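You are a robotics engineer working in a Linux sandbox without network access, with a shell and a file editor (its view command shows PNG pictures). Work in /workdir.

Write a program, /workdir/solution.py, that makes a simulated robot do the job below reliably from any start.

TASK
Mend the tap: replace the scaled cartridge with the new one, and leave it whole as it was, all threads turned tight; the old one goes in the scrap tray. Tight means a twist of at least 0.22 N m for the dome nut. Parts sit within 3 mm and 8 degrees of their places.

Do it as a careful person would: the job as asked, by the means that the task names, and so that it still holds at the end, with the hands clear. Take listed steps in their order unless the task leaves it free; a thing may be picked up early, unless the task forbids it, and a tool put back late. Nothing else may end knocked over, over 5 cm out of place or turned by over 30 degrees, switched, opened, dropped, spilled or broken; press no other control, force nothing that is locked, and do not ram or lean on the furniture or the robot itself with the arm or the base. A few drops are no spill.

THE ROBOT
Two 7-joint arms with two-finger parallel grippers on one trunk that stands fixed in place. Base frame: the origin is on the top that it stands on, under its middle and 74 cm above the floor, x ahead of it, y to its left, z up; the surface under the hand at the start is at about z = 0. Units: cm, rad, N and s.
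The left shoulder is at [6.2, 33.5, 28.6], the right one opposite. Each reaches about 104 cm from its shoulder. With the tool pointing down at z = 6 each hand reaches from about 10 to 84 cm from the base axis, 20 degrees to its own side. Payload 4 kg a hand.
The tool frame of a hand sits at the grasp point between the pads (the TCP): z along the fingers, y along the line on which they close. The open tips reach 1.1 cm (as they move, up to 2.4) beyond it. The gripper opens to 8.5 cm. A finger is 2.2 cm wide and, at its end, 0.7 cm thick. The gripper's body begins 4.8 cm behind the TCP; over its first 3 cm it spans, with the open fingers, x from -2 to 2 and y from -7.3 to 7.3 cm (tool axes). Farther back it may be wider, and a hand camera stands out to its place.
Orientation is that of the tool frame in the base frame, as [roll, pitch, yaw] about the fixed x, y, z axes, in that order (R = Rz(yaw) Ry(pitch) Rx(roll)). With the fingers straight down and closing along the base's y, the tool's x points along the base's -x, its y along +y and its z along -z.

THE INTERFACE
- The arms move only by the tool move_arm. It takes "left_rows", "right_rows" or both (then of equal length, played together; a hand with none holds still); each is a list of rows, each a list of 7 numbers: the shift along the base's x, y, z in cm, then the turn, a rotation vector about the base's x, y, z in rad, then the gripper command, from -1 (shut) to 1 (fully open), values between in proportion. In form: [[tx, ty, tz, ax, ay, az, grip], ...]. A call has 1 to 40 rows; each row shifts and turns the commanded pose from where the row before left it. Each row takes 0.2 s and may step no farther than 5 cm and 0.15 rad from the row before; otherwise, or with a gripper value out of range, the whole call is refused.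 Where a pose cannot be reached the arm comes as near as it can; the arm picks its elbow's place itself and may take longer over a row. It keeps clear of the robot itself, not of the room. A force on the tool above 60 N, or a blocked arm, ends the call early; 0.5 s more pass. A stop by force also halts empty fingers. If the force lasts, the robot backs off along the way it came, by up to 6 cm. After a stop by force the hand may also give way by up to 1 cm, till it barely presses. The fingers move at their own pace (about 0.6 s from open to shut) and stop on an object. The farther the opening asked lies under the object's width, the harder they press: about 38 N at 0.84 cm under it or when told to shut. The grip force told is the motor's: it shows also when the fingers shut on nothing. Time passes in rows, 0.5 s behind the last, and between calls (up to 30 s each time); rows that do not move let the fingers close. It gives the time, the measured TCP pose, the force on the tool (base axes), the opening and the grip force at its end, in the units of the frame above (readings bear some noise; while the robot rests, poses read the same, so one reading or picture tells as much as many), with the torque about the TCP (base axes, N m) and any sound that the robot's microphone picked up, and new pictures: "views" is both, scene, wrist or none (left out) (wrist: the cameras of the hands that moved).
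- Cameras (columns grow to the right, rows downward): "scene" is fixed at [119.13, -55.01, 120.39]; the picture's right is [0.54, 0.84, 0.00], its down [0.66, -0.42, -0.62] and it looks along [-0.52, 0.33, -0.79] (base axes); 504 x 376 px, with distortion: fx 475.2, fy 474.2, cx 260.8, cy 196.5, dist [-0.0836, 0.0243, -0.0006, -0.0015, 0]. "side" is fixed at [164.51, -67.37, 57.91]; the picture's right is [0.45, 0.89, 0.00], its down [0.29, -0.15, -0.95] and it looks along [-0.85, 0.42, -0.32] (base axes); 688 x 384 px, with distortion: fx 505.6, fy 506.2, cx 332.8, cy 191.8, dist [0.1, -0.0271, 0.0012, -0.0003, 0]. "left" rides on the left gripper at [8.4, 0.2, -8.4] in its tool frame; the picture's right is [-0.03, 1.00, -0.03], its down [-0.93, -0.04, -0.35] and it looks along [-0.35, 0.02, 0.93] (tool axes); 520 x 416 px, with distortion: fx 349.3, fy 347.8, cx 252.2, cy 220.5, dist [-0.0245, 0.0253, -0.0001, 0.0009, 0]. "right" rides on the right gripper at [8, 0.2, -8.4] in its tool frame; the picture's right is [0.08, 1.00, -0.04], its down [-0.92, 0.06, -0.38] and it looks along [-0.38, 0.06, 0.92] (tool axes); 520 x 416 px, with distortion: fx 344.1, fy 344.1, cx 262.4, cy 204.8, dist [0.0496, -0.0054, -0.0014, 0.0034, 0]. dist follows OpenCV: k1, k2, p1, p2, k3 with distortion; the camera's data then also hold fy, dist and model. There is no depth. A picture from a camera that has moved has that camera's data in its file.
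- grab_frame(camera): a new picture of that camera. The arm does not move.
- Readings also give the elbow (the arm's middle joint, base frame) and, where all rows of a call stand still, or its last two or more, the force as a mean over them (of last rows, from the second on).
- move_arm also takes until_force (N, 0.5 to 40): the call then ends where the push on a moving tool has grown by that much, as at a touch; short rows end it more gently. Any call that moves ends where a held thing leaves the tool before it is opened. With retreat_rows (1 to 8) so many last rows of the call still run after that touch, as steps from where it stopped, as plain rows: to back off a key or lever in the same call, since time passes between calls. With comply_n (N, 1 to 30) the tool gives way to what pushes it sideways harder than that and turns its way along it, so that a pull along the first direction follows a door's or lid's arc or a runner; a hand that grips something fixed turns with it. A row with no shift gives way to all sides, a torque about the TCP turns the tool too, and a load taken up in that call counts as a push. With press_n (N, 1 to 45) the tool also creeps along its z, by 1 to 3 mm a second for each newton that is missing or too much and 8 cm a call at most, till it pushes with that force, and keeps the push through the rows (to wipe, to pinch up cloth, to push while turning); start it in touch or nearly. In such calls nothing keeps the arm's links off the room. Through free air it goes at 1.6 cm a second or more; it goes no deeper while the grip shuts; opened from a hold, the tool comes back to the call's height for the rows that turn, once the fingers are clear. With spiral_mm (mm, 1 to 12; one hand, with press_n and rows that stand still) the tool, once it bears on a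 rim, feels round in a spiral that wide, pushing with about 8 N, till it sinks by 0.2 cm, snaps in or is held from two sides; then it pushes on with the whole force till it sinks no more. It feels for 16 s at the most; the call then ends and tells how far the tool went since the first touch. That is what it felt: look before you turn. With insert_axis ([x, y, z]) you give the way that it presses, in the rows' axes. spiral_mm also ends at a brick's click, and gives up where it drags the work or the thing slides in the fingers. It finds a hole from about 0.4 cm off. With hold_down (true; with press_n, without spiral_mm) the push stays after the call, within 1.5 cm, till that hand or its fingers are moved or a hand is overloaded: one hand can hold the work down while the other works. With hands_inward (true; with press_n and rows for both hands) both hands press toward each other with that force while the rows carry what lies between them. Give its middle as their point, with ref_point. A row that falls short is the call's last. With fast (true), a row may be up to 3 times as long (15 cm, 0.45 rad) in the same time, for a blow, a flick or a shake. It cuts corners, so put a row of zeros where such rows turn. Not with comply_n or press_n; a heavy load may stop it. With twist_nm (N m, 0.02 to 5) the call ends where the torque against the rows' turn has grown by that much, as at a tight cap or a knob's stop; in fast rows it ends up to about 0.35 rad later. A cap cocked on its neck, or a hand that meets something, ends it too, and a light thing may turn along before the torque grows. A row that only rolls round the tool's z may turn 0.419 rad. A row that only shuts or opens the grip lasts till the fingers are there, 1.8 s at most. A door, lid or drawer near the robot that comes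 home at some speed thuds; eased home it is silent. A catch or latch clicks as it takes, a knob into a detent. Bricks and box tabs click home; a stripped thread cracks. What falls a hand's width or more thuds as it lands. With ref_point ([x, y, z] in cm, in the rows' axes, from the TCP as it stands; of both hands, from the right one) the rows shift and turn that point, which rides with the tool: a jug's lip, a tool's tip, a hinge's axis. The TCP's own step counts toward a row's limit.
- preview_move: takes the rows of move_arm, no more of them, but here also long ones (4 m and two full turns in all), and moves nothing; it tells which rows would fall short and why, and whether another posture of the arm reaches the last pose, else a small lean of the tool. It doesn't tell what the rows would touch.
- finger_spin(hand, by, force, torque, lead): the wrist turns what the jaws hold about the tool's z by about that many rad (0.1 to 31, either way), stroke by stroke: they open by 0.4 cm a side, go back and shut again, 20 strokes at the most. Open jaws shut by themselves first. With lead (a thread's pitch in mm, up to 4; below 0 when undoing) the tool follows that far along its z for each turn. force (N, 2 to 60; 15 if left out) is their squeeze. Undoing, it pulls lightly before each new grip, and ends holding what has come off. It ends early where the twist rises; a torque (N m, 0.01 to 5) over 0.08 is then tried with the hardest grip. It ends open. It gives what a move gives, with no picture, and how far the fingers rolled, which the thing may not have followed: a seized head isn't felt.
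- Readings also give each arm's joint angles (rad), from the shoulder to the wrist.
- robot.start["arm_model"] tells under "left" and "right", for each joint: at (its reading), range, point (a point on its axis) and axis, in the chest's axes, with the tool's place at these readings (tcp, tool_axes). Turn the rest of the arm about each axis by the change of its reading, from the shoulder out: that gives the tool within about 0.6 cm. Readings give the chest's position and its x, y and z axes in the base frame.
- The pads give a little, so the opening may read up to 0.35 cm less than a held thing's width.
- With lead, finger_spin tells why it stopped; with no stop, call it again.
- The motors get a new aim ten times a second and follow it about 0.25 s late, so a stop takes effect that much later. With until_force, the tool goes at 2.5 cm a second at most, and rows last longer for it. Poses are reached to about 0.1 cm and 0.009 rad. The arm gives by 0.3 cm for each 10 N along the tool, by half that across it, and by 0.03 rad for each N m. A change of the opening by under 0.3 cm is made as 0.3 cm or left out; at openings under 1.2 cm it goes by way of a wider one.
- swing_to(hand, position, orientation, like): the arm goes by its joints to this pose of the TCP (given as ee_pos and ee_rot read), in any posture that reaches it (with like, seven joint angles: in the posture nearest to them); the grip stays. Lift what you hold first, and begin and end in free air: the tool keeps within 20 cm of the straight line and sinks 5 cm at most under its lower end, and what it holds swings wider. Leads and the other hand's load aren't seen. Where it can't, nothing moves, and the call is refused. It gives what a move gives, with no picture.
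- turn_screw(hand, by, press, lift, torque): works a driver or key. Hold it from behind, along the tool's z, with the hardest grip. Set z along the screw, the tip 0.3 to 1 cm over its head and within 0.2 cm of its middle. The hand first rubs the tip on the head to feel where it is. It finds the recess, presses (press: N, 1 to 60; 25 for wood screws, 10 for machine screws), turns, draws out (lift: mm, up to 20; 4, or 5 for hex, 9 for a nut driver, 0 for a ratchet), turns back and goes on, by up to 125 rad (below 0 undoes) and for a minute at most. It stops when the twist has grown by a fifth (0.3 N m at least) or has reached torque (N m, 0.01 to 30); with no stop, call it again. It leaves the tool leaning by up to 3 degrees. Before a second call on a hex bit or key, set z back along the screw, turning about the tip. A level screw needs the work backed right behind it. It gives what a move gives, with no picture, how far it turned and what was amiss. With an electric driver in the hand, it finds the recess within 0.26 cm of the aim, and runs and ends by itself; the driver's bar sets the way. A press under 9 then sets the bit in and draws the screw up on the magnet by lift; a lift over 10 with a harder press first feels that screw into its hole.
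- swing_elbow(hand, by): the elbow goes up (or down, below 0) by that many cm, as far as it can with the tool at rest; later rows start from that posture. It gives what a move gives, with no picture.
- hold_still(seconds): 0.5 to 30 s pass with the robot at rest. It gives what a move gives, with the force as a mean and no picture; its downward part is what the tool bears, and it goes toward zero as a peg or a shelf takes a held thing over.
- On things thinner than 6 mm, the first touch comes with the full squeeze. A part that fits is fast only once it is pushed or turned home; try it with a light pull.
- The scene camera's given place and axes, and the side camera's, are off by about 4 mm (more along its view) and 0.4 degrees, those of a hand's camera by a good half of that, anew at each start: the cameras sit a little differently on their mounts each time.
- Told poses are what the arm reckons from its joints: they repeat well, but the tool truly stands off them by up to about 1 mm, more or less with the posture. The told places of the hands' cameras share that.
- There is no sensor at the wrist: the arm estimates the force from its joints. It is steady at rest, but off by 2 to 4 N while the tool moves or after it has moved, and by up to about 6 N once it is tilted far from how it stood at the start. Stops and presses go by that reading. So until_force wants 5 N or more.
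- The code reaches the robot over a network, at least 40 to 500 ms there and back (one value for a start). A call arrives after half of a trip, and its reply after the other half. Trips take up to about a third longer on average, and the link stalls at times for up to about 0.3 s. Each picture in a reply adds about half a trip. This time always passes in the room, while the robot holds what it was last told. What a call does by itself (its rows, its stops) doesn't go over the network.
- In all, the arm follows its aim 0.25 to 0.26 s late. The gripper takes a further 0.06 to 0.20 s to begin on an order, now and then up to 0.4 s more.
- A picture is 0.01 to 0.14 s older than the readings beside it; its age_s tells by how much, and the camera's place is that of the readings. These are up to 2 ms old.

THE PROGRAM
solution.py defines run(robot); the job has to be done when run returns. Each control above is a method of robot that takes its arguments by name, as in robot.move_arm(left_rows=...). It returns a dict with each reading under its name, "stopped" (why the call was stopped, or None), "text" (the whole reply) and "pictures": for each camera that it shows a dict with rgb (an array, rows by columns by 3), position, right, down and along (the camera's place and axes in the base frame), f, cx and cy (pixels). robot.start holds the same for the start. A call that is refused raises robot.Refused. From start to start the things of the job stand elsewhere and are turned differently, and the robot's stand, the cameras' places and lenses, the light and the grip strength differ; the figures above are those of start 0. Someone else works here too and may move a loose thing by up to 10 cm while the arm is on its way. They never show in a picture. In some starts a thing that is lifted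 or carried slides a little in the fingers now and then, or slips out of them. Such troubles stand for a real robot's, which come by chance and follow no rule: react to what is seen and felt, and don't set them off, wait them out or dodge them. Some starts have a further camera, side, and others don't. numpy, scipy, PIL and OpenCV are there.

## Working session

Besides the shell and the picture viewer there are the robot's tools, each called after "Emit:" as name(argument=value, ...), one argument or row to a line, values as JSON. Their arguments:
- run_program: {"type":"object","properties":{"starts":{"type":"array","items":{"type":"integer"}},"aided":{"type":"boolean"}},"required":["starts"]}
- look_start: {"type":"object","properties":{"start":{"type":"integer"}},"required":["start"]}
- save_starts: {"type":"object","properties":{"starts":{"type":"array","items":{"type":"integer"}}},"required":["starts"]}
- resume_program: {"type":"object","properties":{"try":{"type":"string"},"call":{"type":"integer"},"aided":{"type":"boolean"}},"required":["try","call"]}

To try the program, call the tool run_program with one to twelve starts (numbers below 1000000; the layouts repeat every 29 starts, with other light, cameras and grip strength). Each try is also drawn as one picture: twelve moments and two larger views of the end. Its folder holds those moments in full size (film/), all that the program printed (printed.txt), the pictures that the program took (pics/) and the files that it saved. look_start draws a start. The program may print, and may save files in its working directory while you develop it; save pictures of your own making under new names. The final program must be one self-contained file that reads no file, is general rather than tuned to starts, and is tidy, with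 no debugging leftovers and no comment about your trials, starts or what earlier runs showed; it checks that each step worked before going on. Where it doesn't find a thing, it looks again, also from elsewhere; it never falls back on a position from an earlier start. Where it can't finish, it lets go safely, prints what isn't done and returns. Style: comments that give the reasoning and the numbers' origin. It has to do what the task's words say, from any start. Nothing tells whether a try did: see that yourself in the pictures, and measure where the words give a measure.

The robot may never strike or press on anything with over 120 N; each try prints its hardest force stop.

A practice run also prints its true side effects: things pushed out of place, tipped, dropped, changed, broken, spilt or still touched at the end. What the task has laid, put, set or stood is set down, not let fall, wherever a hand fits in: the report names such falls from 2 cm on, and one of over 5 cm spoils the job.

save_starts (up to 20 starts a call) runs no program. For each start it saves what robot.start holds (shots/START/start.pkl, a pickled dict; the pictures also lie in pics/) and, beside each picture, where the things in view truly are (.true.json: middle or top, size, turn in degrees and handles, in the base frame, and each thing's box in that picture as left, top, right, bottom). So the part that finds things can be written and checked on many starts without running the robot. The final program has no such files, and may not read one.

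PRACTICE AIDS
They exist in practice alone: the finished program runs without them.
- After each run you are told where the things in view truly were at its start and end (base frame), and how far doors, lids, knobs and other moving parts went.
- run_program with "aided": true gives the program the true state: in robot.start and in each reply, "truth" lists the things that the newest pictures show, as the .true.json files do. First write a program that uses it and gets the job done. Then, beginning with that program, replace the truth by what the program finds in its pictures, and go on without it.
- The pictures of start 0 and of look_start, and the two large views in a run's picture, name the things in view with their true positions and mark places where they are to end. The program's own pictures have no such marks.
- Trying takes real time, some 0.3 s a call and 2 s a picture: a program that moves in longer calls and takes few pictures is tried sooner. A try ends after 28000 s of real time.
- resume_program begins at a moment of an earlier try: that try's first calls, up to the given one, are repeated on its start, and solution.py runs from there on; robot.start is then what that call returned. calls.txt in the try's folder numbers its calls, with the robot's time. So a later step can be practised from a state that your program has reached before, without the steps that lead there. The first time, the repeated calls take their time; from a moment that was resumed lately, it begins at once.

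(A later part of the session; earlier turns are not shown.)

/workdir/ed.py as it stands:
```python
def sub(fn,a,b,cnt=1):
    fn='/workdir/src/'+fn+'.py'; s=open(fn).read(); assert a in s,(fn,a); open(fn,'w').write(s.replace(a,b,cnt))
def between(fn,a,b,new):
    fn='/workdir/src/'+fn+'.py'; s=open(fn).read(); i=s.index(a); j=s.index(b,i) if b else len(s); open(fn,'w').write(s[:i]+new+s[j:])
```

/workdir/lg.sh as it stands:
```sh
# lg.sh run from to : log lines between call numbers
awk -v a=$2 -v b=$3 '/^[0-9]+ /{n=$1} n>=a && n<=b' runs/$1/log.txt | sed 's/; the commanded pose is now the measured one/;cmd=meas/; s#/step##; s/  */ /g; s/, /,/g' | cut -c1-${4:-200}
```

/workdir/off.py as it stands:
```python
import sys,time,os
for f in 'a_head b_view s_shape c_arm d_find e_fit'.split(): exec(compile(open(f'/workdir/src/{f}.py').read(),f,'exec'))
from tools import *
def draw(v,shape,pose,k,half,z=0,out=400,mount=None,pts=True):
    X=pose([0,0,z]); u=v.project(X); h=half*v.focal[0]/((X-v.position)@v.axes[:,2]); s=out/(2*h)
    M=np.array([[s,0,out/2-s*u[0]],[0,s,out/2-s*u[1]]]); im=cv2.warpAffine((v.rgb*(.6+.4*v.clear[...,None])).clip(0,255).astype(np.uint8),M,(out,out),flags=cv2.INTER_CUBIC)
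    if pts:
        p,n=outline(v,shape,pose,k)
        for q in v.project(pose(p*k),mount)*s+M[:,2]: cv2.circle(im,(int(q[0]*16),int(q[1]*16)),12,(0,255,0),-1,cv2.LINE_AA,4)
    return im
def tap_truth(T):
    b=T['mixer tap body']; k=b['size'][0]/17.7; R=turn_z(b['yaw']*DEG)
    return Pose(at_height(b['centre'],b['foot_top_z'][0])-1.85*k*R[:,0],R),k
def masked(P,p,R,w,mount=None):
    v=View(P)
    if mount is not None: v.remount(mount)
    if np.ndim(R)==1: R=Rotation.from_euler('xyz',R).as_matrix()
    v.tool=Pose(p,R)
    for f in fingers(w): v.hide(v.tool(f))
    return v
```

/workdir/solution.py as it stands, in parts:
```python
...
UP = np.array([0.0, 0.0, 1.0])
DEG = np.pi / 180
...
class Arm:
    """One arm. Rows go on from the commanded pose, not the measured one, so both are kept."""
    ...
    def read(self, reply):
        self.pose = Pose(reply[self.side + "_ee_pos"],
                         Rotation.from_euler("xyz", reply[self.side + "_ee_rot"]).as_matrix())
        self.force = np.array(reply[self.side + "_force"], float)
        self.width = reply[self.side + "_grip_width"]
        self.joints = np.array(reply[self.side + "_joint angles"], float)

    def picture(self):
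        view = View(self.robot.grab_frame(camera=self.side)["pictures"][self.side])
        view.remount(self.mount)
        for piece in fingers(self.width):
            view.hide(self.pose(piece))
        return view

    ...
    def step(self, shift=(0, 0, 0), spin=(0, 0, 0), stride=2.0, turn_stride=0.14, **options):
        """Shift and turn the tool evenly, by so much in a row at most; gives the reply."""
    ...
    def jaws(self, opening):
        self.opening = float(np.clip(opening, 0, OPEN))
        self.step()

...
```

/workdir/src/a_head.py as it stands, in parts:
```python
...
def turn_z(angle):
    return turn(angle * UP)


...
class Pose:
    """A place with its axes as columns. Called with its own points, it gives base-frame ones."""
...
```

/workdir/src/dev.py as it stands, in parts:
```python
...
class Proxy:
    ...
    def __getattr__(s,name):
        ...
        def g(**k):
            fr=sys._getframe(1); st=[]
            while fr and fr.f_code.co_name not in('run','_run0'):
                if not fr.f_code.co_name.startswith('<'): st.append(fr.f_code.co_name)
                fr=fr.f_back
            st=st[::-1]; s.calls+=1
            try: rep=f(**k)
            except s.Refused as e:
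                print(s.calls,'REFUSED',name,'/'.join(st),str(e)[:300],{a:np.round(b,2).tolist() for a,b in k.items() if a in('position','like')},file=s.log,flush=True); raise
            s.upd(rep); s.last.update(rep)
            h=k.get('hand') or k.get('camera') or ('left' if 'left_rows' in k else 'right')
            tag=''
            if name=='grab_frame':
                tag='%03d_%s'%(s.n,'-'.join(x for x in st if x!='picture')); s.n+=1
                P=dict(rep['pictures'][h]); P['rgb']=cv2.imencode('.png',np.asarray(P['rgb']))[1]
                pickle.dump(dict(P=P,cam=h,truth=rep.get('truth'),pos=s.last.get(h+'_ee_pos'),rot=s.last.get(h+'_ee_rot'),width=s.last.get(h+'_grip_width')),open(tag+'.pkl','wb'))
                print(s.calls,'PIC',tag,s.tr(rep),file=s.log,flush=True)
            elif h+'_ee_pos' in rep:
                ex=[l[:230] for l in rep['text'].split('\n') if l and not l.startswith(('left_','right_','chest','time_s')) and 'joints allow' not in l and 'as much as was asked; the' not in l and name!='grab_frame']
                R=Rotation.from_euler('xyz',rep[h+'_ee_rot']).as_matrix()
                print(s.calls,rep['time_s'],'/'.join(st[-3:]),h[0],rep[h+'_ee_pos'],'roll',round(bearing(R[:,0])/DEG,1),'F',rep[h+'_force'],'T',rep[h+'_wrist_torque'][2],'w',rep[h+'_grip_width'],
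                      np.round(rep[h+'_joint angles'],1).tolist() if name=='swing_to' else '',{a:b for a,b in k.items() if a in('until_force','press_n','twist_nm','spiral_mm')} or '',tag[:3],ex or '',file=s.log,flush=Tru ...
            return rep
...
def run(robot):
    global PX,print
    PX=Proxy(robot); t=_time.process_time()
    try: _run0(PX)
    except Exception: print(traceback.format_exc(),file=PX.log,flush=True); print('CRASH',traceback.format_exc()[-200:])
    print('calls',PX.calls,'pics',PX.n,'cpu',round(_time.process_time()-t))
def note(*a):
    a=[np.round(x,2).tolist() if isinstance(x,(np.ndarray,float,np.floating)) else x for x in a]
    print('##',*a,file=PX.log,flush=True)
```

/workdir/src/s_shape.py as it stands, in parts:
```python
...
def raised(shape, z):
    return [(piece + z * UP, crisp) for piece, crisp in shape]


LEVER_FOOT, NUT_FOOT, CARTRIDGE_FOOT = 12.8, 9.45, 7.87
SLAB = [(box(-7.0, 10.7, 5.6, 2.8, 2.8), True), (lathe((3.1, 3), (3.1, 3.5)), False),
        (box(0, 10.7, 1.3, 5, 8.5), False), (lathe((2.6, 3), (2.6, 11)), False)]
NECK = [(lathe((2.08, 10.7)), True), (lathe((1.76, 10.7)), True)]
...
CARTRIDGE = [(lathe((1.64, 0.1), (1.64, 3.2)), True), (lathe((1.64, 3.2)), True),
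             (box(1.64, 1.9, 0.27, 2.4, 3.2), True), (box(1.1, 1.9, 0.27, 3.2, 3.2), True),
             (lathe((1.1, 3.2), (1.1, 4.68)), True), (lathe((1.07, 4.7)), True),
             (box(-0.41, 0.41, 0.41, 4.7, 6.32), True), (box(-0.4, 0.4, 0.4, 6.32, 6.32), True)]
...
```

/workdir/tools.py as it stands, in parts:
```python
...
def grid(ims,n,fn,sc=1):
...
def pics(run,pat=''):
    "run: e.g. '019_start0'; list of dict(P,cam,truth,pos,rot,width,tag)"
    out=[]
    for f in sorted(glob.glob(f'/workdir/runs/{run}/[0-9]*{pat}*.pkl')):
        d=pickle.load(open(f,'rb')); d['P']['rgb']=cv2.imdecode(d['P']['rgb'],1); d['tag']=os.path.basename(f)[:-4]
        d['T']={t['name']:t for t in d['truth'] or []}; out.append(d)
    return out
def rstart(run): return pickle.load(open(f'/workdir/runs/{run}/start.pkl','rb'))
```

```bash
cd /workdir && sh lg.sh 021_start2 238 292 230 | grep -v "regrip_nut/move\|fit_nut/move"; head -c 600 runs/021_start2/calls.txt; ls runs/021_start2/film
```

```text
238 418.7 feel/move l [29.22,2.43,12.05] roll 32.4 F [0.2,0.8,0.0] T -0.05 w 4.84 {'until_force': 7} 
## put_on dome nut 0.65
240 420.7 fit_nut l [29.23,2.43,12.05] roll 31.9 F [-2.5,4.7,17.4] T -0.13 w 4.84 
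241 425.7 fit_nut l [29.14,2.41,11.91] roll -138.0 F [-1.4,3.0,16.4] T -0.1 w 4.84 {'twist_nm': 0.5} 
## do up 1 [-0.08,-0.02,-0.14]
243 427.5 regrip_nut/jaws l [29.03,2.37,11.9] roll -138.5 F [-0.2,-0.3,-0.4] T -0.21 w 5.76 
245 431.2 fit_nut/regrip_nut l [29.21,2.36,12.0] roll 32.0 F [0.6,0.3,-1.0] T -0.1 w 5.76 
246 432.9 regrip_nut/jaws l [29.19,2.39,12.01] roll 31.8 F [0.6,0.7,-0.9] T -0.13 w 4.92 
247 434.1 fit_nut l [29.17,2.38,11.84] roll 31.9 F [-1.5,3.5,14.2] T -0.17 w 4.92 
248 439.1 fit_nut l [29.12,2.35,11.67] roll -138.1 F [-4.2,2.5,13.6] T -0.15 w 4.92 {'twist_nm': 0.5} 
## do up 2 [-0.1,-0.08,-0.38]
250 440.9 regrip_nut/jaws l [29.01,2.34,11.64] roll -138.1 F [0.2,0.3,-0.9] T -0.19 w 5.84 
252 444.8 fit_nut/regrip_nut l [29.16,2.35,11.94] roll 32.0 F [0.4,-0.9,-0.4] T -0.06 w 5.84 
253 446.5 regrip_nut/jaws l [29.12,2.35,11.94] roll 31.8 F [-2.6,-2.7,0.4] T -0.07 w 4.88 
254 447.7 fit_nut l [29.15,2.35,11.73] roll 31.8 F [-3.5,1.3,14.5] T -0.1 w 4.84 
255 452.7 fit_nut l [29.16,2.38,11.65] roll -138.1 F [-3.4,1.6,14.1] T -0.08 w 4.84 {'twist_nm': 0.5} 
## do up 3 [-0.06,-0.05,-0.4]
257 454.5 regrip_nut/jaws l [29.06,2.36,11.65] roll -138.4 F [0.0,-0.2,0.2] T -0.16 w 5.76 
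259 458.4 fit_nut/regrip_nut l [29.1,2.37,11.81] roll 32.0 F [0.8,0.1,-0.7] T -0.15 w 5.76 
260 459.9 regrip_nut/jaws l [29.18,2.4,11.82] roll 31.6 F [0.9,0.2,-0.9] T -0.12 w 4.92 
261 461.1 fit_nut l [29.2,2.37,11.72] roll 31.6 F [-1.9,3.0,14.6] T -0.1 w 4.92 
262 466.1 fit_nut l [29.08,2.33,11.49] roll -138.3 F [-3.5,0.3,12.4] T -0.11 w 4.92 {'twist_nm': 0.5} 
## do up 4 [-0.14,-0.1,-0.56]
264 468.3 regrip_nut/jaws l [28.98,2.32,11.49] roll -138.3 F [0.2,-0.8,0.4] T -0.1 w 5.84 
266 472.1 fit_nut/regrip_nut l [29.13,2.36,11.81] roll 31.8 F [-0.5,1.5,-0.1] T -0.16 w 5.84 
267 473.6 regrip_nut/jaws l [29.21,2.39,11.8] roll 31.7 F [-0.2,1.3,-0.7] T -0.11 w 4.88 
268 474.8 fit_nut l [29.24,2.38,11.59] roll 31.6 F [-2.4,3.6,14.2] T -0.03 w 4.88 
269 479.8 fit_nut l [29.07,2.29,11.36] roll -138.3 F [-4.0,-1.1,11.1] T -0.01 w 4.84 {'twist_nm': 0.5} 
## do up 5 [-0.15,-0.14,-0.69]
271 481.8 regrip_nut/jaws l [28.97,2.28,11.38] roll -138.3 F [-0.9,-0.9,0.0] T -0.04 w 5.76 
273 485.7 fit_nut/regrip_nut l [29.14,2.4,11.68] roll 31.6 F [0.6,1.1,-0.7] T -0.1 w 5.76 
274 487.2 regrip_nut/jaws l [29.19,2.37,11.7] roll 31.7 F [0.5,1.4,-0.1] T -0.08 w 4.92 
275 488.4 fit_nut l [29.18,2.36,11.49] roll 31.8 F [-2.5,2.2,15.0] T -0.02 w 4.92 
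276 493.4 fit_nut l [29.09,2.32,11.34] roll -138.4 F [-2.4,1.0,13.3] T -0.09 w 4.92 {'twist_nm': 0.5} 
## do up 6 [-0.13,-0.11,-0.71]
278 495.2 regrip_nut/jaws l [28.98,2.29,11.33] roll -138.3 F [0.5,1.1,0.8] T -0.17 w 5.84 
280 499.0 fit_nut/regrip_nut l [29.19,2.36,11.63] roll 31.7 F [-0.4,1.1,-0.7] T -0.06 w 5.84 
281 500.5 regrip_nut/jaws l [29.17,2.33,11.61] roll 31.6 F [0.7,-1.7,-0.4] T -0.09 w 4.88 
282 501.7 fit_nut l [29.18,2.36,11.44] roll 31.5 F [-2.5,0.9,14.8] T 0.02 w 4.88 
283 506.7 fit_nut l [29.07,2.33,11.27] roll -138.8 F [-2.5,1.2,10.4] T -0.13 w 4.84 {'twist_nm': 0.5} 
## do up 7 [-0.15,-0.1,-0.78]
285 508.5 regrip_nut/jaws l [28.98,2.3,11.26] roll -138.8 F [0.3,1.3,-0.7] T -0.17 w 5.76 
287 512.3 fit_nut/regrip_nut l [29.18,2.34,11.55] roll 31.3 F [0.3,0.6,-1.1] T 0.02 w 5.76 
288 514.0 regrip_nut/jaws l [29.13,2.3,11.61] roll 31.4 F [0.9,-2.4,1.0] T -0.16 w 4.92 
289 515.2 fit_nut l [29.17,2.32,11.37] roll 31.4 F [-1.1,-0.3,13.9] T 0.13 w 4.92 
290 522.0 fit_nut l [28.9,2.31,10.67] roll -138.8 F [-1.4,-0.5,-0.9] T -0.16 w 0.0 {'twist_nm': 0.5} ['stopped in row 22 (left hand): the held thing left the tool;cmd=meas']
## do up 8 [-0.32,-0.12,-1.38]
291 527.0 fit_nut l [28.41,2.03,8.46] roll -161.3 F [-11.4,-3.1,13.2] T 0.2 w 0.0 {'twist_nm': 0.7,'press_n': 15} 
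1 1.0 s move_arm
2 2.2 s move_arm
3 3.9 s swing_to
4 4.0 s grab_frame
5 6.6 s move_arm
6 6.7 s grab_frame
7 9.1 s move_arm
8 9.2 s grab_frame
9 14.4 s swing_to
10 14.5 s grab_frame
11 17.1 s move_arm
12 17.2 s grab_frame
13 19.6 s move_arm
14 19.7 s grab_frame
15 19.9 s grab_frame
16 22.2 s move_arm
17 26.5 s swing_to
18 28.1 s swing_to
19 29.7 s swing_to
20 31.2 s swing_to
21 34.7 s move_arm
22 36.6 s swing_to
23 39.0 s swing_to
24 39.0 s grab_frame
25 41.4 s swing_to
26 41.5 s grab_frame
27 43.9 s move_arm
28 47.0 s swing_to
29 48.8 s swing_to
30 48.9 s grab_frame
31 50.5 s swing_to
32 50.6 00_0s.png
01_20s.png
02_47s.png
03_81s.png
04_104s.png
05_128s.png
06_162s.png
07_209s.png
08_259s.png
09_359s.png
10_445s.png
11_535s.png
```

View /workdir/runs/021_start2/film.png

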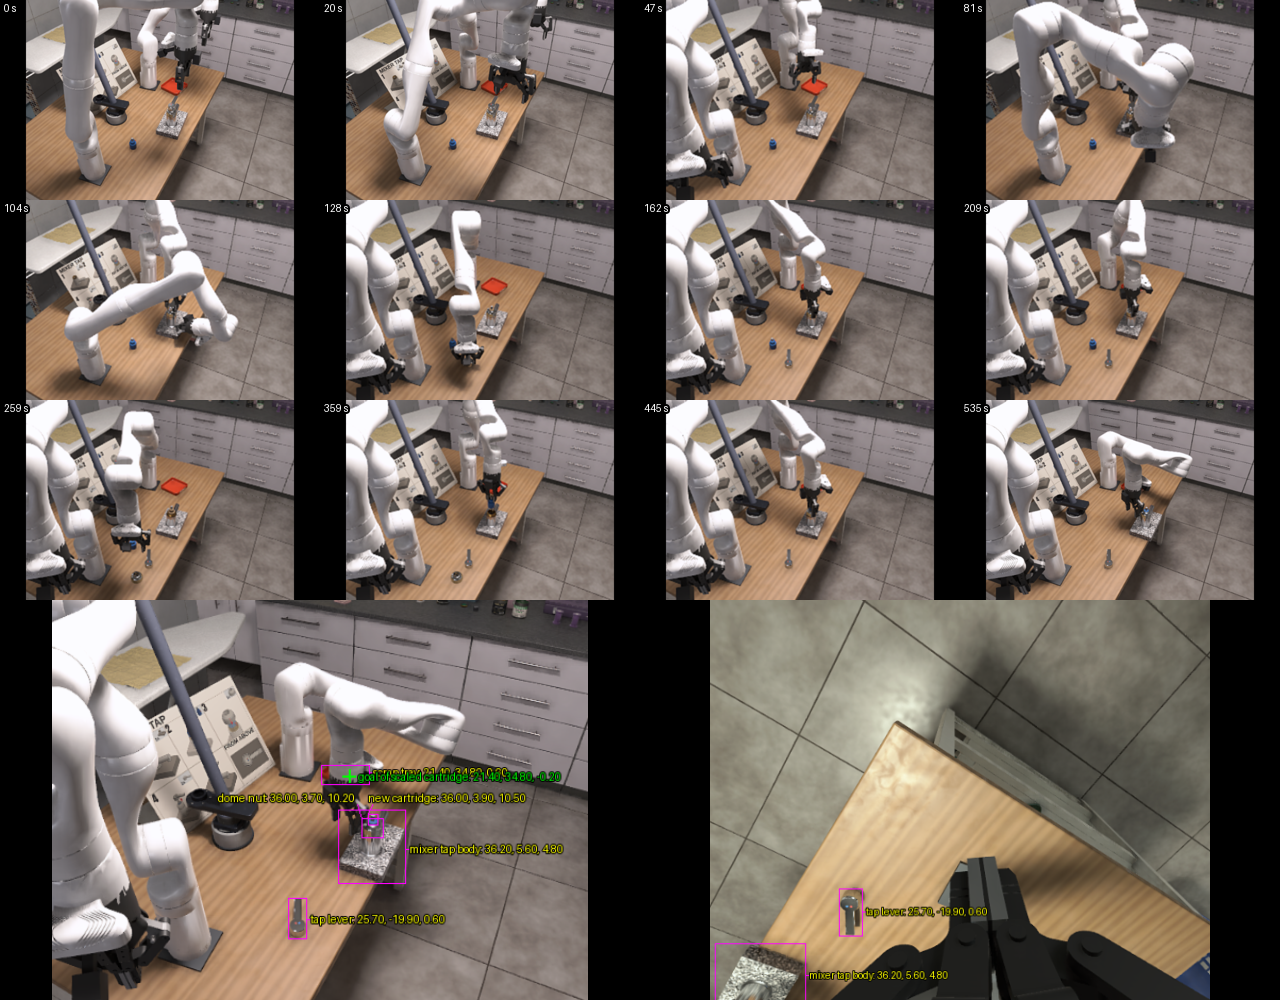

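```bash
cd /workdir && sh lg.sh 021_start0 225 229; cat > mkx.py <<'E'
# mkx.py exp.py run1 run2.. : solution.py = program + experiment (def exp(robot)); arm models of those runs embedded
import sys,pickle,base64,zlib
from tools import rstart
src=''.join(open(f'/workdir/src/{f}.py').read() for f in 'a_head s_shape b_view d_find e_fit c_arm f_job'.split())
M={k:rstart(sys.argv[2])[k] for k in ('arm_model','chest position')}
src+='\nimport pickle,base64,zlib\n_M=pickle.loads(zlib.decompress(base64.b64decode(%r)))\n'%base64.b64encode(zlib.compress(pickle.dumps(M)))
src+=open(sys.argv[1]).read()+'\ndef run(robot):\n    robot.start={**_M,**robot.start}\n    exp(robot)\n'+open('/workdir/src/dev.py').read()
open('/workdir/solution.py','w').write(src)
E
sed -i "s/if name=='swing_to' else ''/if name!='move_arm' or 'turn_stride' in k or abs(np.sum(k[h+'_rows'],axis=0)[5])>1 else ''/" src/dev.py
cat > x1.py <<'E'
def exp(r):
    t=r.start['time_s']
    if t<120:   # start 17
        a=Arm(r,'left'); a.opening=0
        for i in range(12):
            rep=a.step(0.5*UP,stride=0.25,views='none')
            if rep['stopped'] or rep.get('heard'): break
        if not rep.get('heard'):
            a.step(press_n=45,insert_axis=[0,0,1])
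        a.picture()
    elif abs(t-500.5)<0.2:  # start 2
        a=Arm(r,'left'); a.opening=0; a.picture(); note(a.joints, r.start['left_grasp_force'])
        a.step(spin=-40*DEG*UP); a.picture()
        for i in range(12):
            rep=a.step(spin=-10*DEG*UP,turn_stride=0.05,views='none'); a.picture()
            if abs(rep['left_wrist_torque'][2])>0.9 or rep['stopped']: break
        a.jaws(6); a.step(8*UP); r.swing_elbow(hand='left',by=30); r.swing_elbow(hand='left',by=30)
    else:
        a=Arm(r,'right'); a.opening=0; a.picture()
        for i in range(2):
            rep=r.finger_spin(hand='right',by=25,force=15,torque=0.5,lead=1.5); a.read(rep); a.picture()
        a.aim=a.pose; a.jaws(6); a.step(8*UP); a.picture(); r.swing_elbow(hand='right',by=30)
E
python mkx.py x1.py 021_start2; python -c "import solution"
```

```text
225 PIC 032_fit_nut-put_on-over_tap-check_tap dome nut [56.7,-16.9,18.7] y130.0 t0
## load dome nut 0.53 [0.02,0.0,2.54] [0.17,0.07,-0.26] [0.06,-0.91,0.09]
## tap 0.21 [56.67,-16.61,-0.02] 16.47 moved [-0.03,0.21,0.0]
226 447.9 put_on/move r [56.64,-16.64,16.82] roll 102.6 F [-1.6,2.5,-1.5] T 0.12 w 4.93 
227 452.9 feel/move r [56.69,-16.68,12.5] roll 102.5 F [-0.5,1.3,-0.1] T 0.04 w 4.93 {'until_force': 7} 
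## put_on dome nut 0.6
228 454.0 fit_nut/move r [56.69,-16.68,12.5] roll 103.0 F [-0.8,1.8,-1.2] T 0.11 w 4.93 
229 455.4 fit_nut r [56.69,-16.68,12.5] roll 103.1 F [-5.5,0.2,12.5] T 0.13 w 4.93 
```

Emit:
resume_program(
  try="021_start17",
  call=62,
  aided=true,
)

```text
start 17: the program ran to its end; ended at 121 s after 9 calls; force stops 0; side effects: mixer body is still touched; mixer lever is still touched; picture: runs/022_start17/film.png
truly, at the start (base frame, cm): mixer tap body middle [26.5, -30.7, 5.4], turned 13.0 degrees; new cartridge middle [18.7, -20.9, 3.0], turned -9.0 degrees; dome nut middle [24.5, -31.1, 11.1], turned 13.0 degrees; tap lever middle [27.4, -30.5, 14.5], turned 13.0 degrees; scrap tray top [68.1, -9.8, 0.1], turned 12.0 degrees; mixer tap leaflet middle [42.5, 24.2, 13.0], turned 22.0 degrees; scrap tray middle [68.1, -9.8, 0.8], turned 12.0 degrees
truly, at the end (base frame, cm): mixer tap body middle [26.5, -30.7, 5.4], turned 13.0 degrees; new cartridge middle [18.7, -20.9, 3.0], turned -9.0 degrees; dome nut middle [24.5, -31.1, 11.1], turned 13.0 degrees; tap lever middle [27.4, -30.5, 14.5], turned 13.0 degrees; scrap tray top [68.1, -9.8, 0.1], turned 12.0 degrees
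calls 9 pics 1 cpu 0
```

Emit:
resume_program(
  try="021_start2",
  call=281,
  aided=true,
)

```text
start 2: the program ran to its end; ended at 526 s after 31 calls; force stops 0; side effects: none; picture: runs/023_start2/film.png
truly, at the start (base frame, cm): mixer tap body middle [29.3, 4.3, 4.8], turned 88.0 degrees; new cartridge middle [16.2, -15.2, 2.6], turned 72.0 degrees; dome nut middle [29.2, 2.4, 10.3], turned -140.0 degrees; tap lever middle [29.3, 5.2, 13.3], turned 88.0 degrees; scrap tray top [21.4, 34.8, -0.2], turned 69.0 degrees; scrap tray middle [21.4, 34.8, 0.6], turned 69.0 degrees
truly, at the end (base frame, cm): mixer tap body middle [29.2, 4.2, 4.8], turned 88.0 degrees; new cartridge middle [29.1, 2.5, 10.5], turned 88.0 degrees; dome nut middle [29.1, 2.4, 10.2], turned 116.0 degrees; tap lever middle [25.7, -19.9, 0.6], turned 110.0 degrees; scrap tray top [21.4, 34.8, -0.2], turned 69.0 degrees; scrap tray middle [21.4, 34.8, 0.6], turned 69.0 degrees
calls 31 pics 14 cpu 0
```

Emit:
resume_program(
  try="021_start0",
  call=228,
  aided=true,
)

```text
start 0: the program ran to its end; ended at 604 s after 9 calls; force stops 0; side effects: none; picture: runs/024_start0/film.png
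truly, at the start (base frame, cm): mixer tap body middle [59.0, -16.0, 5.4], turned 19.0 degrees; new cartridge middle [39.5, -16.4, 3.2], turned -15.0 degrees; dome nut middle [57.3, -16.6, 11.0], turned -52.0 degrees; tap lever middle [59.9, -15.7, 14.0], turned 19.0 degrees; scrap tray top [81.8, -3.4, 0.4], turned 16.0 degrees; mixer tap leaflet middle [45.0, 24.6, 13.3], turned 5.0 degrees
truly, at the end (base frame, cm): mixer tap body middle [54.4, -16.7, 5.4], turned 173.0 degrees; new cartridge middle [56.1, -16.8, 11.1], turned 174.0 degrees; dome nut middle [56.2, -16.9, 10.8], turned -112.0 degrees; tap lever middle [44.2, 0.1, 1.2], turned 40.0 degrees; scaled cartridge middle [82.6, -3.3, 3.6], turned 132.0 degrees; scrap tray top [81.8, -3.4, 0.4], turned 16.0 degrees; scrap tray middle [81.8, -3.4, 1.1], turned 16.0 degrees; mixer tap leaflet middle [45.0, 24.6, 13.3], turned 5.0 degrees
calls 9 pics 4 cpu 0
```

```bash
cd /workdir; for r in $(ls runs | tail -3); do echo $r; sh lg.sh $r 0 100 420; done
```

```text
022_start17
1 111.3 exp l [24.35,-31.17,15.88] roll 12.8 F [-3.0,0.9,-8.0] T 0.06 w 3.83 
2 112.5 exp l [24.35,-31.17,15.88] roll 12.8 F [-3.3,0.1,-13.8] T 0.06 w 3.83 
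3 113.7 exp l [24.35,-31.17,15.88] roll 12.8 F [-3.3,-1.4,-14.1] T 0.06 w 3.83 
4 115.0 exp l [24.35,-31.17,15.88] roll 12.8 F [-2.9,-2.3,-14.2] T 0.05 w 3.83 
5 116.2 exp l [24.35,-31.17,15.88] roll 12.8 F [-2.2,-4.7,-16.0] T 0.04 w 3.83 
6 117.4 exp l [24.35,-31.18,15.89] roll 12.8 F [-1.7,-5.5,-14.4] T 0.04 w 3.83 
7 119.1 exp l [24.36,-31.19,15.9] roll 12.8 F [-4.2,2.3,0.3] T 0.08 w 3.83 ['stops so far: 1','stopped in row 2 (left hand): the arm was blocked;cmd=meas']
8 120.1 exp l [24.36,-31.19,15.9] roll 12.8 F [-2.9,-0.4,-7.6] T 0.06 w 3.83 {'press_n': 45} ['stops so far: 1']
9 PIC 000_exp body [26.5,-30.7,5.4] y13.0 t0 | new cartridge [18.7,-20.9,3.0] y-9.0 t0 | dome nut [24.5,-31.1,11.1] y13.0 t0 | tap lever [27.4,-30.5,14.5] y13.0 t0 | scrap tray [68.1,-9.8,0.1] y12.0 tNone
023_start2
1 PIC 000_exp body [29.2,4.2,4.8] y88.0 t0 | new cartridge [29.1,2.5,10.5] y88.0 t0 | dome nut [29.1,2.4,10.3] y-85.0 t0 | tap lever [25.7,-19.9,0.6] y110.0 t0 | scrap tray [21.4,34.8,-0.2] y69.0 tNone | scrap tray [21.4,34.8,0.6] y69.0 t0
## [1.76,0.81,1.35,2.02,-0.91,1.11,-0.54] 19.7
2 502.3 exp l [29.17,2.33,11.59] roll -8.7 F [1.9,-2.1,1.3] T -0.13 w 4.88 
3 PIC 001_exp dome nut [29.1,2.4,10.3] y-125.0 t0
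4 503.9 exp l [29.17,2.32,11.58] roll -18.7 F [0.3,-2.9,-0.5] T -0.02 w 4.88 
5 PIC 002_exp dome nut [29.1,2.4,10.3] y-135.0 t0 | scaled cartridge [21.4,34.6,3.0] y-126.0 t0
6 505.5 exp l [29.17,2.32,11.58] roll -28.7 F [2.1,-4.2,0.4] T -0.1 w 4.88 
7 PIC 003_exp dome nut [29.1,2.4,10.2] y-145.0 t0
8 507.1 exp l [29.16,2.32,11.57] roll -38.6 F [1.9,-2.9,-1.0] T -0.04 w 4.88 
9 PIC 004_exp dome nut [29.1,2.4,10.2] y-155.0 t0
10 508.6 exp l [29.15,2.32,11.57] roll -48.7 F [1.8,-3.0,-0.1] T 0.04 w 4.88 
11 PIC 005_exp dome nut [29.1,2.4,10.2] y-165.0 t0
12 510.2 exp l [29.15,2.32,11.57] roll -58.8 F [2.1,-2.6,-0.5] T -0.17 w 4.88 
13 PIC 006_exp dome nut [29.1,2.4,10.2] y-175.0 t0
14 511.8 exp l [29.14,2.32,11.56] roll -68.6 F [1.6,-2.1,-1.5] T 0.0 w 4.88 
15 PIC 007_exp dome nut [29.1,2.4,10.2] y175.0 t0
16 513.3 exp l [29.14,2.33,11.56] roll -78.7 F [-0.7,-2.6,-0.9] T -0.18 w 4.88 
17 PIC 008_exp dome nut [29.1,2.4,10.2] y165.0 t0
18 514.9 exp l [29.13,2.33,11.56] roll -88.6 F [-0.3,-4.1,-0.2] T -0.07 w 4.88 
19 PIC 009_exp dome nut [29.1,2.4,10.2] y156.0 t0
20 516.4 exp l [29.12,2.33,11.55] roll -98.7 F [-0.6,-3.3,0.0] T -0.09 w 4.88 
21 PIC 010_exp dome nut [29.1,2.4,10.2] y146.0 t0
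22 518.0 exp l [29.12,2.33,11.55] roll -108.9 F [-1.6,-1.4,-0.6] T -0.05 w 4.88 
23 PIC 011_exp dome nut [29.1,2.4,10.2] y135.0 t0
24 519.5 exp l [29.11,2.33,11.54] roll -118.4 F [-0.2,-1.2,-1.4] T 0.0 w 4.88 
25 PIC 012_exp dome nut [29.1,2.4,10.2] y126.0 t0
26 521.1 exp l [29.11,2.34,11.54] roll -128.7 F [-2.0,-1.1,-0.4] T -0.02 w 4.88 
27 PIC 013_exp dome nut [29.1,2.4,10.2] y116.0 t0
28 522.4 exp/jaws l [29.21,2.39,11.63] roll -128.7 F [0.1,1.3,-0.7] T -0.2 w 6.0 
29 523.8 exp l [29.19,2.43,19.71] roll -128.7 F [-0.1,1.8,-0.8] T -0.23 w 6.0 
30 525.2 exp l [29.15,2.4,19.63] roll -128.7 F [0.1,1.7,1.0] T -0.22 w 6.0 [1.3,0.3,0.5,1.9,-0.2,1.0,1.5] ['left hand out of reach,approached as far as the arm can: row 1']
31 526.1 exp l [29.15,2.41,19.62] roll -128.7 F [0.1,1.6,0.9] T -0.22 w 6.0 [1.3,0.3,0.5,1.9,-0.2,1.0,1.5] ['left hand out of reach,approached as far as the arm can: row 1']
024_start0
1 PIC 000_exp body [58.5,-16.2,5.4] y18.0 t0 | new cartridge [56.8,-16.7,11.1] y18.0 t0 | dome nut [56.7,-16.7,11.4] y130.0 t0 | tap lever [44.2,0.1,1.2] y40.0 t0 | scrap tray [81.8,-3.4,0.4] y16.0 tNone | scrap tray [81.8,-3.4,1.1] y16.0 t0
2 520.4 exp r [56.55,-16.73,12.06] roll -177.7 F [0.1,2.1,-0.5] T 0.12 w 7.27 [0.8,0.8,0.8,1.5,-0.7,1.1,-2.9] ['fingers rolled: 17.453','strokes: 6']
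3 PIC 001_exp body [58.4,-16.2,5.4] y18.0 t0 | dome nut [56.6,-16.7,10.9] y-152.0 t0
4 598.6 exp r [56.15,-16.73,11.7] roll -53.7 F [1.3,0.3,-1.1] T 0.14 w 7.24 [0.5,0.7,0.3,1.5,-0.2,1.0,-1.1] ['fingers rolled: 10.594','strokes: 7']
5 PIC 002_exp body [54.4,-16.7,5.4] y173.0 t0 | new cartridge [56.1,-16.8,11.1] y174.0 t0 | dome nut [56.2,-16.9,10.8] y-112.0 t0
6 600.4 exp/jaws r [56.15,-16.73,11.71] roll -53.7 F [1.3,0.3,-1.2] T 0.14 w 6.05 
7 602.0 exp r [56.15,-16.74,19.78] roll -53.7 F [-0.8,2.9,-1.3] T -0.03 w 6.05 
8 PIC 003_exp 
9 603.7 exp r [56.17,-16.74,19.74] roll -53.7 F [-0.8,2.9,-1.1] T -0.01 w 6.05 [0.5,0.6,0.3,1.4,-0.2,1.2,-1.1] ['right hand out of reach,approached as far as the arm can: row 1']
```

```bash
cd /workdir && sed -i "s/'w',rep\[h+'_grip_width'\],/'w',rep[h+'_grip_width'],'g',round(rep[h+'_grasp_force']),/" src/dev.py
cat > x1.py <<'E'
def exp(r):
    a=Arm(r,'left'); a.opening=0
    for i in range(3): a.step()
    r.hold_still(seconds=3)
    for o in (5.8,7.0):
        a.jaws(o); a.jaws(0); a.step(); a.step()
    a.jaws(5.8); a.jaws(4.0); a.step(); a.jaws(0); a.step()
    a.step(spin=-160*DEG*UP); a.jaws(5.8); a.step(spin=160*DEG*UP,turn_stride=0.3); a.jaws(0); a.step(); a.picture()
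    for i in range(10):
        rep=a.step(spin=-6*DEG*UP,turn_stride=0.02,twist_nm=0.3); a.picture()
    for tw in (0.4,0.5,0.6,0.7):
        rep=a.step(spin=-6*DEG*UP,turn_stride=0.02,twist_nm=tw); a.picture()
E
python mkx.py x1.py 021_start2; python -c "import solution"; grep -h -i "pull\|F " runs/018_start{0,1,3,7}/printed.txt | head -30 | cut -c1-200
```

```text
(no output)
```

Emit:
resume_program(
  try="021_start2",
  call=281,
  aided=true,
)

```text
start 2: the program ran to its end; ended at 554 s after 51 calls; force stops 0; side effects: mixer nut is still touched; picture: runs/025_start2/film.png
truly, at the start (base frame, cm): mixer tap body middle [29.3, 4.3, 4.8], turned 88.0 degrees; new cartridge middle [16.2, -15.2, 2.6], turned 72.0 degrees; dome nut middle [29.2, 2.4, 10.3], turned -140.0 degrees; tap lever middle [29.3, 5.2, 13.3], turned 88.0 degrees; scrap tray top [21.4, 34.8, -0.2], turned 69.0 degrees; scrap tray middle [21.4, 34.8, 0.6], turned 69.0 degrees
truly, at the end (base frame, cm): mixer tap body middle [29.2, 4.2, 4.8], turned 85.0 degrees; new cartridge middle [29.1, 2.5, 10.5], turned 86.0 degrees; dome nut middle [29.1, 2.4, 10.2], turned 89.0 degrees; tap lever middle [25.7, -19.9, 0.6], turned 110.0 degrees; scaled cartridge middle [21.4, 34.6, 3.0], turned -126.0 degrees; scrap tray top [21.4, 34.8, -0.2], turned 69.0 degrees; scrap tray middle [21.4, 34.8, 0.6], turned 69.0 degrees; teal bottle boot middle [15.6, 18.0, -25.6], turned 122.0 degrees
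calls 51 pics 15 cpu 0
```

```bash
cd /workdir; for r in $(ls runs | tail -1); do echo $r; sh lg.sh $r 0 100 200 | sed 's/(left hand): the torque grew by the amount asked//'; done
```

```text
025_start2
1 501.3 exp l [29.16,2.34,11.61] roll 31.6 F [0.6,-1.8,-0.4] T -0.1 w 4.88 g 20 
2 502.1 exp l [29.16,2.34,11.61] roll 31.6 F [0.3,-1.6,-0.6] T -0.09 w 4.88 g 20 
3 502.9 exp l [29.16,2.34,11.61] roll 31.6 F [0.7,-1.7,-0.6] T -0.11 w 4.88 g 19 
4 506.5 exp r [21.92,-60.72,40.0] roll -60.0 F [0.1,-0.1,0.2] T -0.06 w 0.0 g 16 [-0.9,0.0,0.2,1.6,-0.0,1.6,0.0] 
5 507.5 exp/jaws l [29.16,2.35,11.61] roll 31.6 F [-0.4,1.0,-0.7] T -0.07 w 5.8 g 0 
6 509.2 exp/jaws l [29.2,2.36,11.63] roll 31.5 F [-0.5,0.5,-0.7] T -0.18 w 4.88 g 20 
7 510.0 exp l [29.2,2.36,11.63] roll 31.5 F [-0.9,0.9,-0.5] T -0.16 w 4.88 g 20 
8 510.8 exp l [29.2,2.36,11.63] roll 31.5 F [-1.0,0.9,-0.5] T -0.17 w 4.88 g 20 
9 512.1 exp/jaws l [29.17,2.45,11.64] roll 31.5 F [-0.5,1.2,-0.9] T -0.14 w 7.0 g 0 
10 513.8 exp/jaws l [29.21,2.38,11.66] roll 31.5 F [-0.1,0.9,-0.7] T -0.09 w 4.88 g 20 
11 514.5 exp l [29.21,2.38,11.66] roll 31.4 F [0.0,1.1,-1.1] T -0.12 w 4.88 g 20 
12 515.3 exp l [29.21,2.38,11.66] roll 31.4 F [-0.3,1.0,-1.2] T -0.1 w 4.88 g 20 
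13 516.3 exp/jaws l [29.22,2.37,11.65] roll 31.4 F [-0.1,0.7,-1.2] T -0.21 w 5.8 g 0 
14 517.3 exp/jaws l [29.14,2.33,11.66] roll 31.4 F [0.8,0.2,-1.3] T -0.21 w 4.88 g 16 
15 518.1 exp l [29.14,2.33,11.66] roll 31.4 F [0.6,-0.6,-1.4] T -0.21 w 4.88 g 16 
16 518.9 exp/jaws l [29.14,2.33,11.66] roll 31.4 F [0.7,-0.3,-1.2] T -0.2 w 4.88 g 17 
17 519.7 exp l [29.14,2.33,11.66] roll 31.4 F [1.3,-0.5,-0.9] T -0.2 w 4.88 g 16 
18 524.3 exp l [29.13,2.34,11.57] roll -128.6 F [-2.9,-2.0,-1.6] T -0.08 w 4.88 g 17 [1.4,0.5,0.6,2.0,-0.4,0.8,1.7] 
19 525.3 exp/jaws l [29.18,2.38,11.67] roll -128.6 F [-1.1,0.2,-1.4] T -0.16 w 5.8 g 0 
20 528.2 exp l [29.16,2.4,11.61] roll 31.5 F [-0.4,1.0,-1.8] T -0.13 w 5.8 g 0 [1.8,1.0,1.5,2.0,-1.0,1.3,-0.4] 
21 529.9 exp/jaws l [29.17,2.32,11.67] roll 31.4 F [0.6,-1.8,-1.6] T -0.21 w 4.92 g 20 
22 530.7 exp l [29.17,2.32,11.67] roll 31.4 F [0.9,-1.6,-1.5] T -0.22 w 4.92 g 20 
23 PIC 000_exp body [29.2,4.2,4.8] y88.0 t0 | new cartridge [29.1,2.5,10.5] y88.0 t0 | dome nut [29.1,2.4,10.2] y116.0 t0 | tap lever [25.7,-19.9,0.6] y110.0 t0 | scaled cartridge [21.4,34.6,3.0] y-12
24 533.0 exp l [29.16,2.31,11.67] roll 25.7 F [-0.6,-1.1,-1.8] T 0.02 w 4.92 g 20 {'twist_nm': 0.3} 
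25 PIC 001_exp dome nut [29.1,2.4,10.2] y110.0 t0
26 535.0 exp l [29.17,2.31,11.66] roll 19.4 F [0.5,-1.3,-0.7] T -0.1 w 4.92 g 20 {'twist_nm': 0.3} 
27 PIC 002_exp dome nut [29.1,2.4,10.2] y104.0 t0
28 536.9 exp l [29.17,2.31,11.66] roll 15.3 F [0.0,0.5,-0.9] T -0.23 w 4.92 g 19 {'twist_nm': 0.3} ['stopped in row 6 ;cmd=meas']
29 PIC 003_exp dome nut [29.1,2.4,10.2] y100.0 t0
30 538.5 exp l [29.17,2.31,11.66] roll 13.4 F [-0.3,1.4,-0.3] T -0.02 w 4.88 g 20 {'twist_nm': 0.3} ['stopped in row 3 ;cmd=meas']
31 PIC 004_exp dome nut [29.1,2.4,10.2] y98.0 t0
32 540.5 exp l [29.22,2.31,11.66] roll 8.1 F [2.7,2.3,-1.4] T 0.07 w 4.84 g 19 {'twist_nm': 0.3} 
33 PIC 005_exp dome nut [29.1,2.4,10.2] y96.0 t0
34 541.9 exp l [29.17,2.3,11.66] roll 6.3 F [2.2,1.1,0.1] T -0.43 w 4.84 g 19 {'twist_nm': 0.3} ['stopped in row 3 ;cmd=meas']
35 PIC 006_exp body [29.2,4.2,4.8] y87.0 t0 | dome nut [29.1,2.4,10.2] y95.0 t0
36 543.2 exp l [29.17,2.29,11.65] roll 5.9 F [1.3,1.5,-1.5] T -0.65 w 4.84 g 19 {'twist_nm': 0.3} ['stopped in row 3 ;cmd=meas']
37 PIC 007_exp 
38 544.4 exp l [29.17,2.29,11.65] roll 5.6 F [-0.8,1.7,0.8] T 0.13 w 4.84 g 19 {'twist_nm': 0.3} ['stopped in row 3 ;cmd=meas']
39 PIC 008_exp 
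40 545.7 exp l [29.17,2.29,11.64] roll 5.0 F [0.5,1.8,-1.4] T -0.55 w 4.84 g 19 {'twist_nm': 0.3} ['stopped in row 3 ;cmd=meas']
41 PIC 009_exp dome nut [29.1,2.4,10.2] y94.0 t0
42 546.9 exp l [29.17,2.29,11.64] roll 4.7 F [0.2,0.4,-1.6] T -0.62 w 4.84 g 19 {'twist_nm': 0.3} ['stopped in row 3 ;cmd=meas']
43 PIC 010_exp 
44 548.2 exp l [29.17,2.3,11.63] roll 4.2 F [-0.3,-0.1,-1.6] T -0.63 w 4.84 g 19 {'twist_nm': 0.4} ['stopped in row 3 ;cmd=meas']
45 PIC 011_exp 
46 549.5 exp l [29.18,2.3,11.63] roll 3.8 F [0.1,1.3,-1.4] T -0.41 w 4.84 g 19 {'twist_nm': 0.5} ['stopped in row 3 ;cmd=meas']
47 PIC 012_exp dome nut [29.1,2.4,10.2] y93.0 t0
48 551.0 exp l [29.19,2.3,11.63] roll 3.0 F [-0.2,2.4,-1.4] T -0.14 w 4.84 g 19 {'twist_nm': 0.6} ['stopped in row 3 ;cmd=meas']
49 PIC 013_exp 
50 553.4 exp l [29.18,2.31,11.61] roll -1.8 F [-0.8,1.6,-1.3] T 0.31 w 4.84 g 19 {'twist_nm': 0.7} 
51 PIC 014_exp body [29.2,4.2,4.8] y85.0 t0 | new cartridge [29.1,2.5,10.5] y86.0 t0 | dome nut [29.1,2.4,10.2] y89.0 t0
```

```bash
cd /workdir && cat > t1.py <<'E'
from off import *
ims=[]
D={d['tag'][:3]:d for d in pics('021_start0')}
mount=np.r_[0.16,0.13,0.06,np.array([-0.02,-0.31,0.08])*DEG]
for t,p,y,sh in (('020',[56.92,-16.7],18.03,SLAB+NECK+raised(CARTRIDGE[1:],CARTRIDGE_FOOT)),('028',[56.69,-16.73],17.8,SLAB+NECK),('032',[56.67,-16.61],16.47,SLAB+NECK+raised(CARTRIDGE[1:],CARTRIDGE_FOOT))):
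    d=D[t]; v=masked(d['P'],d['pos'],d['rot'],d['width'],mount)
    ims.append(draw(v,sh,Pose([*p,-0.02],turn_z(y*DEG)),0.9929,11,6,500))
D={d['tag'][:3]:d for d in pics('021_start3')}
ims+= [D['030']['P']['rgb'],D['031']['P']['rgb'],D['028']['P']['rgb']]
grid(ims,3,'v/a.png')
E
python t1.py; grep -E "^## (see|put|spiral|HOME|load new)" runs/021_start3/log.txt | tail -9;  grep "## tap" runs/021_start{3,4}/log.txt | awk '{printf "%s ",$3}'
```

```text
## see new cartridge 0.5 [72.39, 21.85, -0.62] 158.76
## see new cartridge 0.55 [72.29, 21.88, -0.62] 148.17
## load new cartridge 0.46 [0.02, 0.0, 5.83] [-0.04, 0.01, 0.19] [0.08, 0.86, -0.15]
## put_on new cartridge 0.15
## HOME new cartridge 0.02
## see dome nut 0.27 [44.71, 6.8, -0.62] 0.36
## see dome nut 0.02 [45.04, 5.75, -0.62] 0.06
0.48 0.42 0.44 0.34 0.28 0.33 0.29 0.39 0.41 0.34 0.43 0.38 0.42 0.4 0.33 0.33 0.31 0.4 
```

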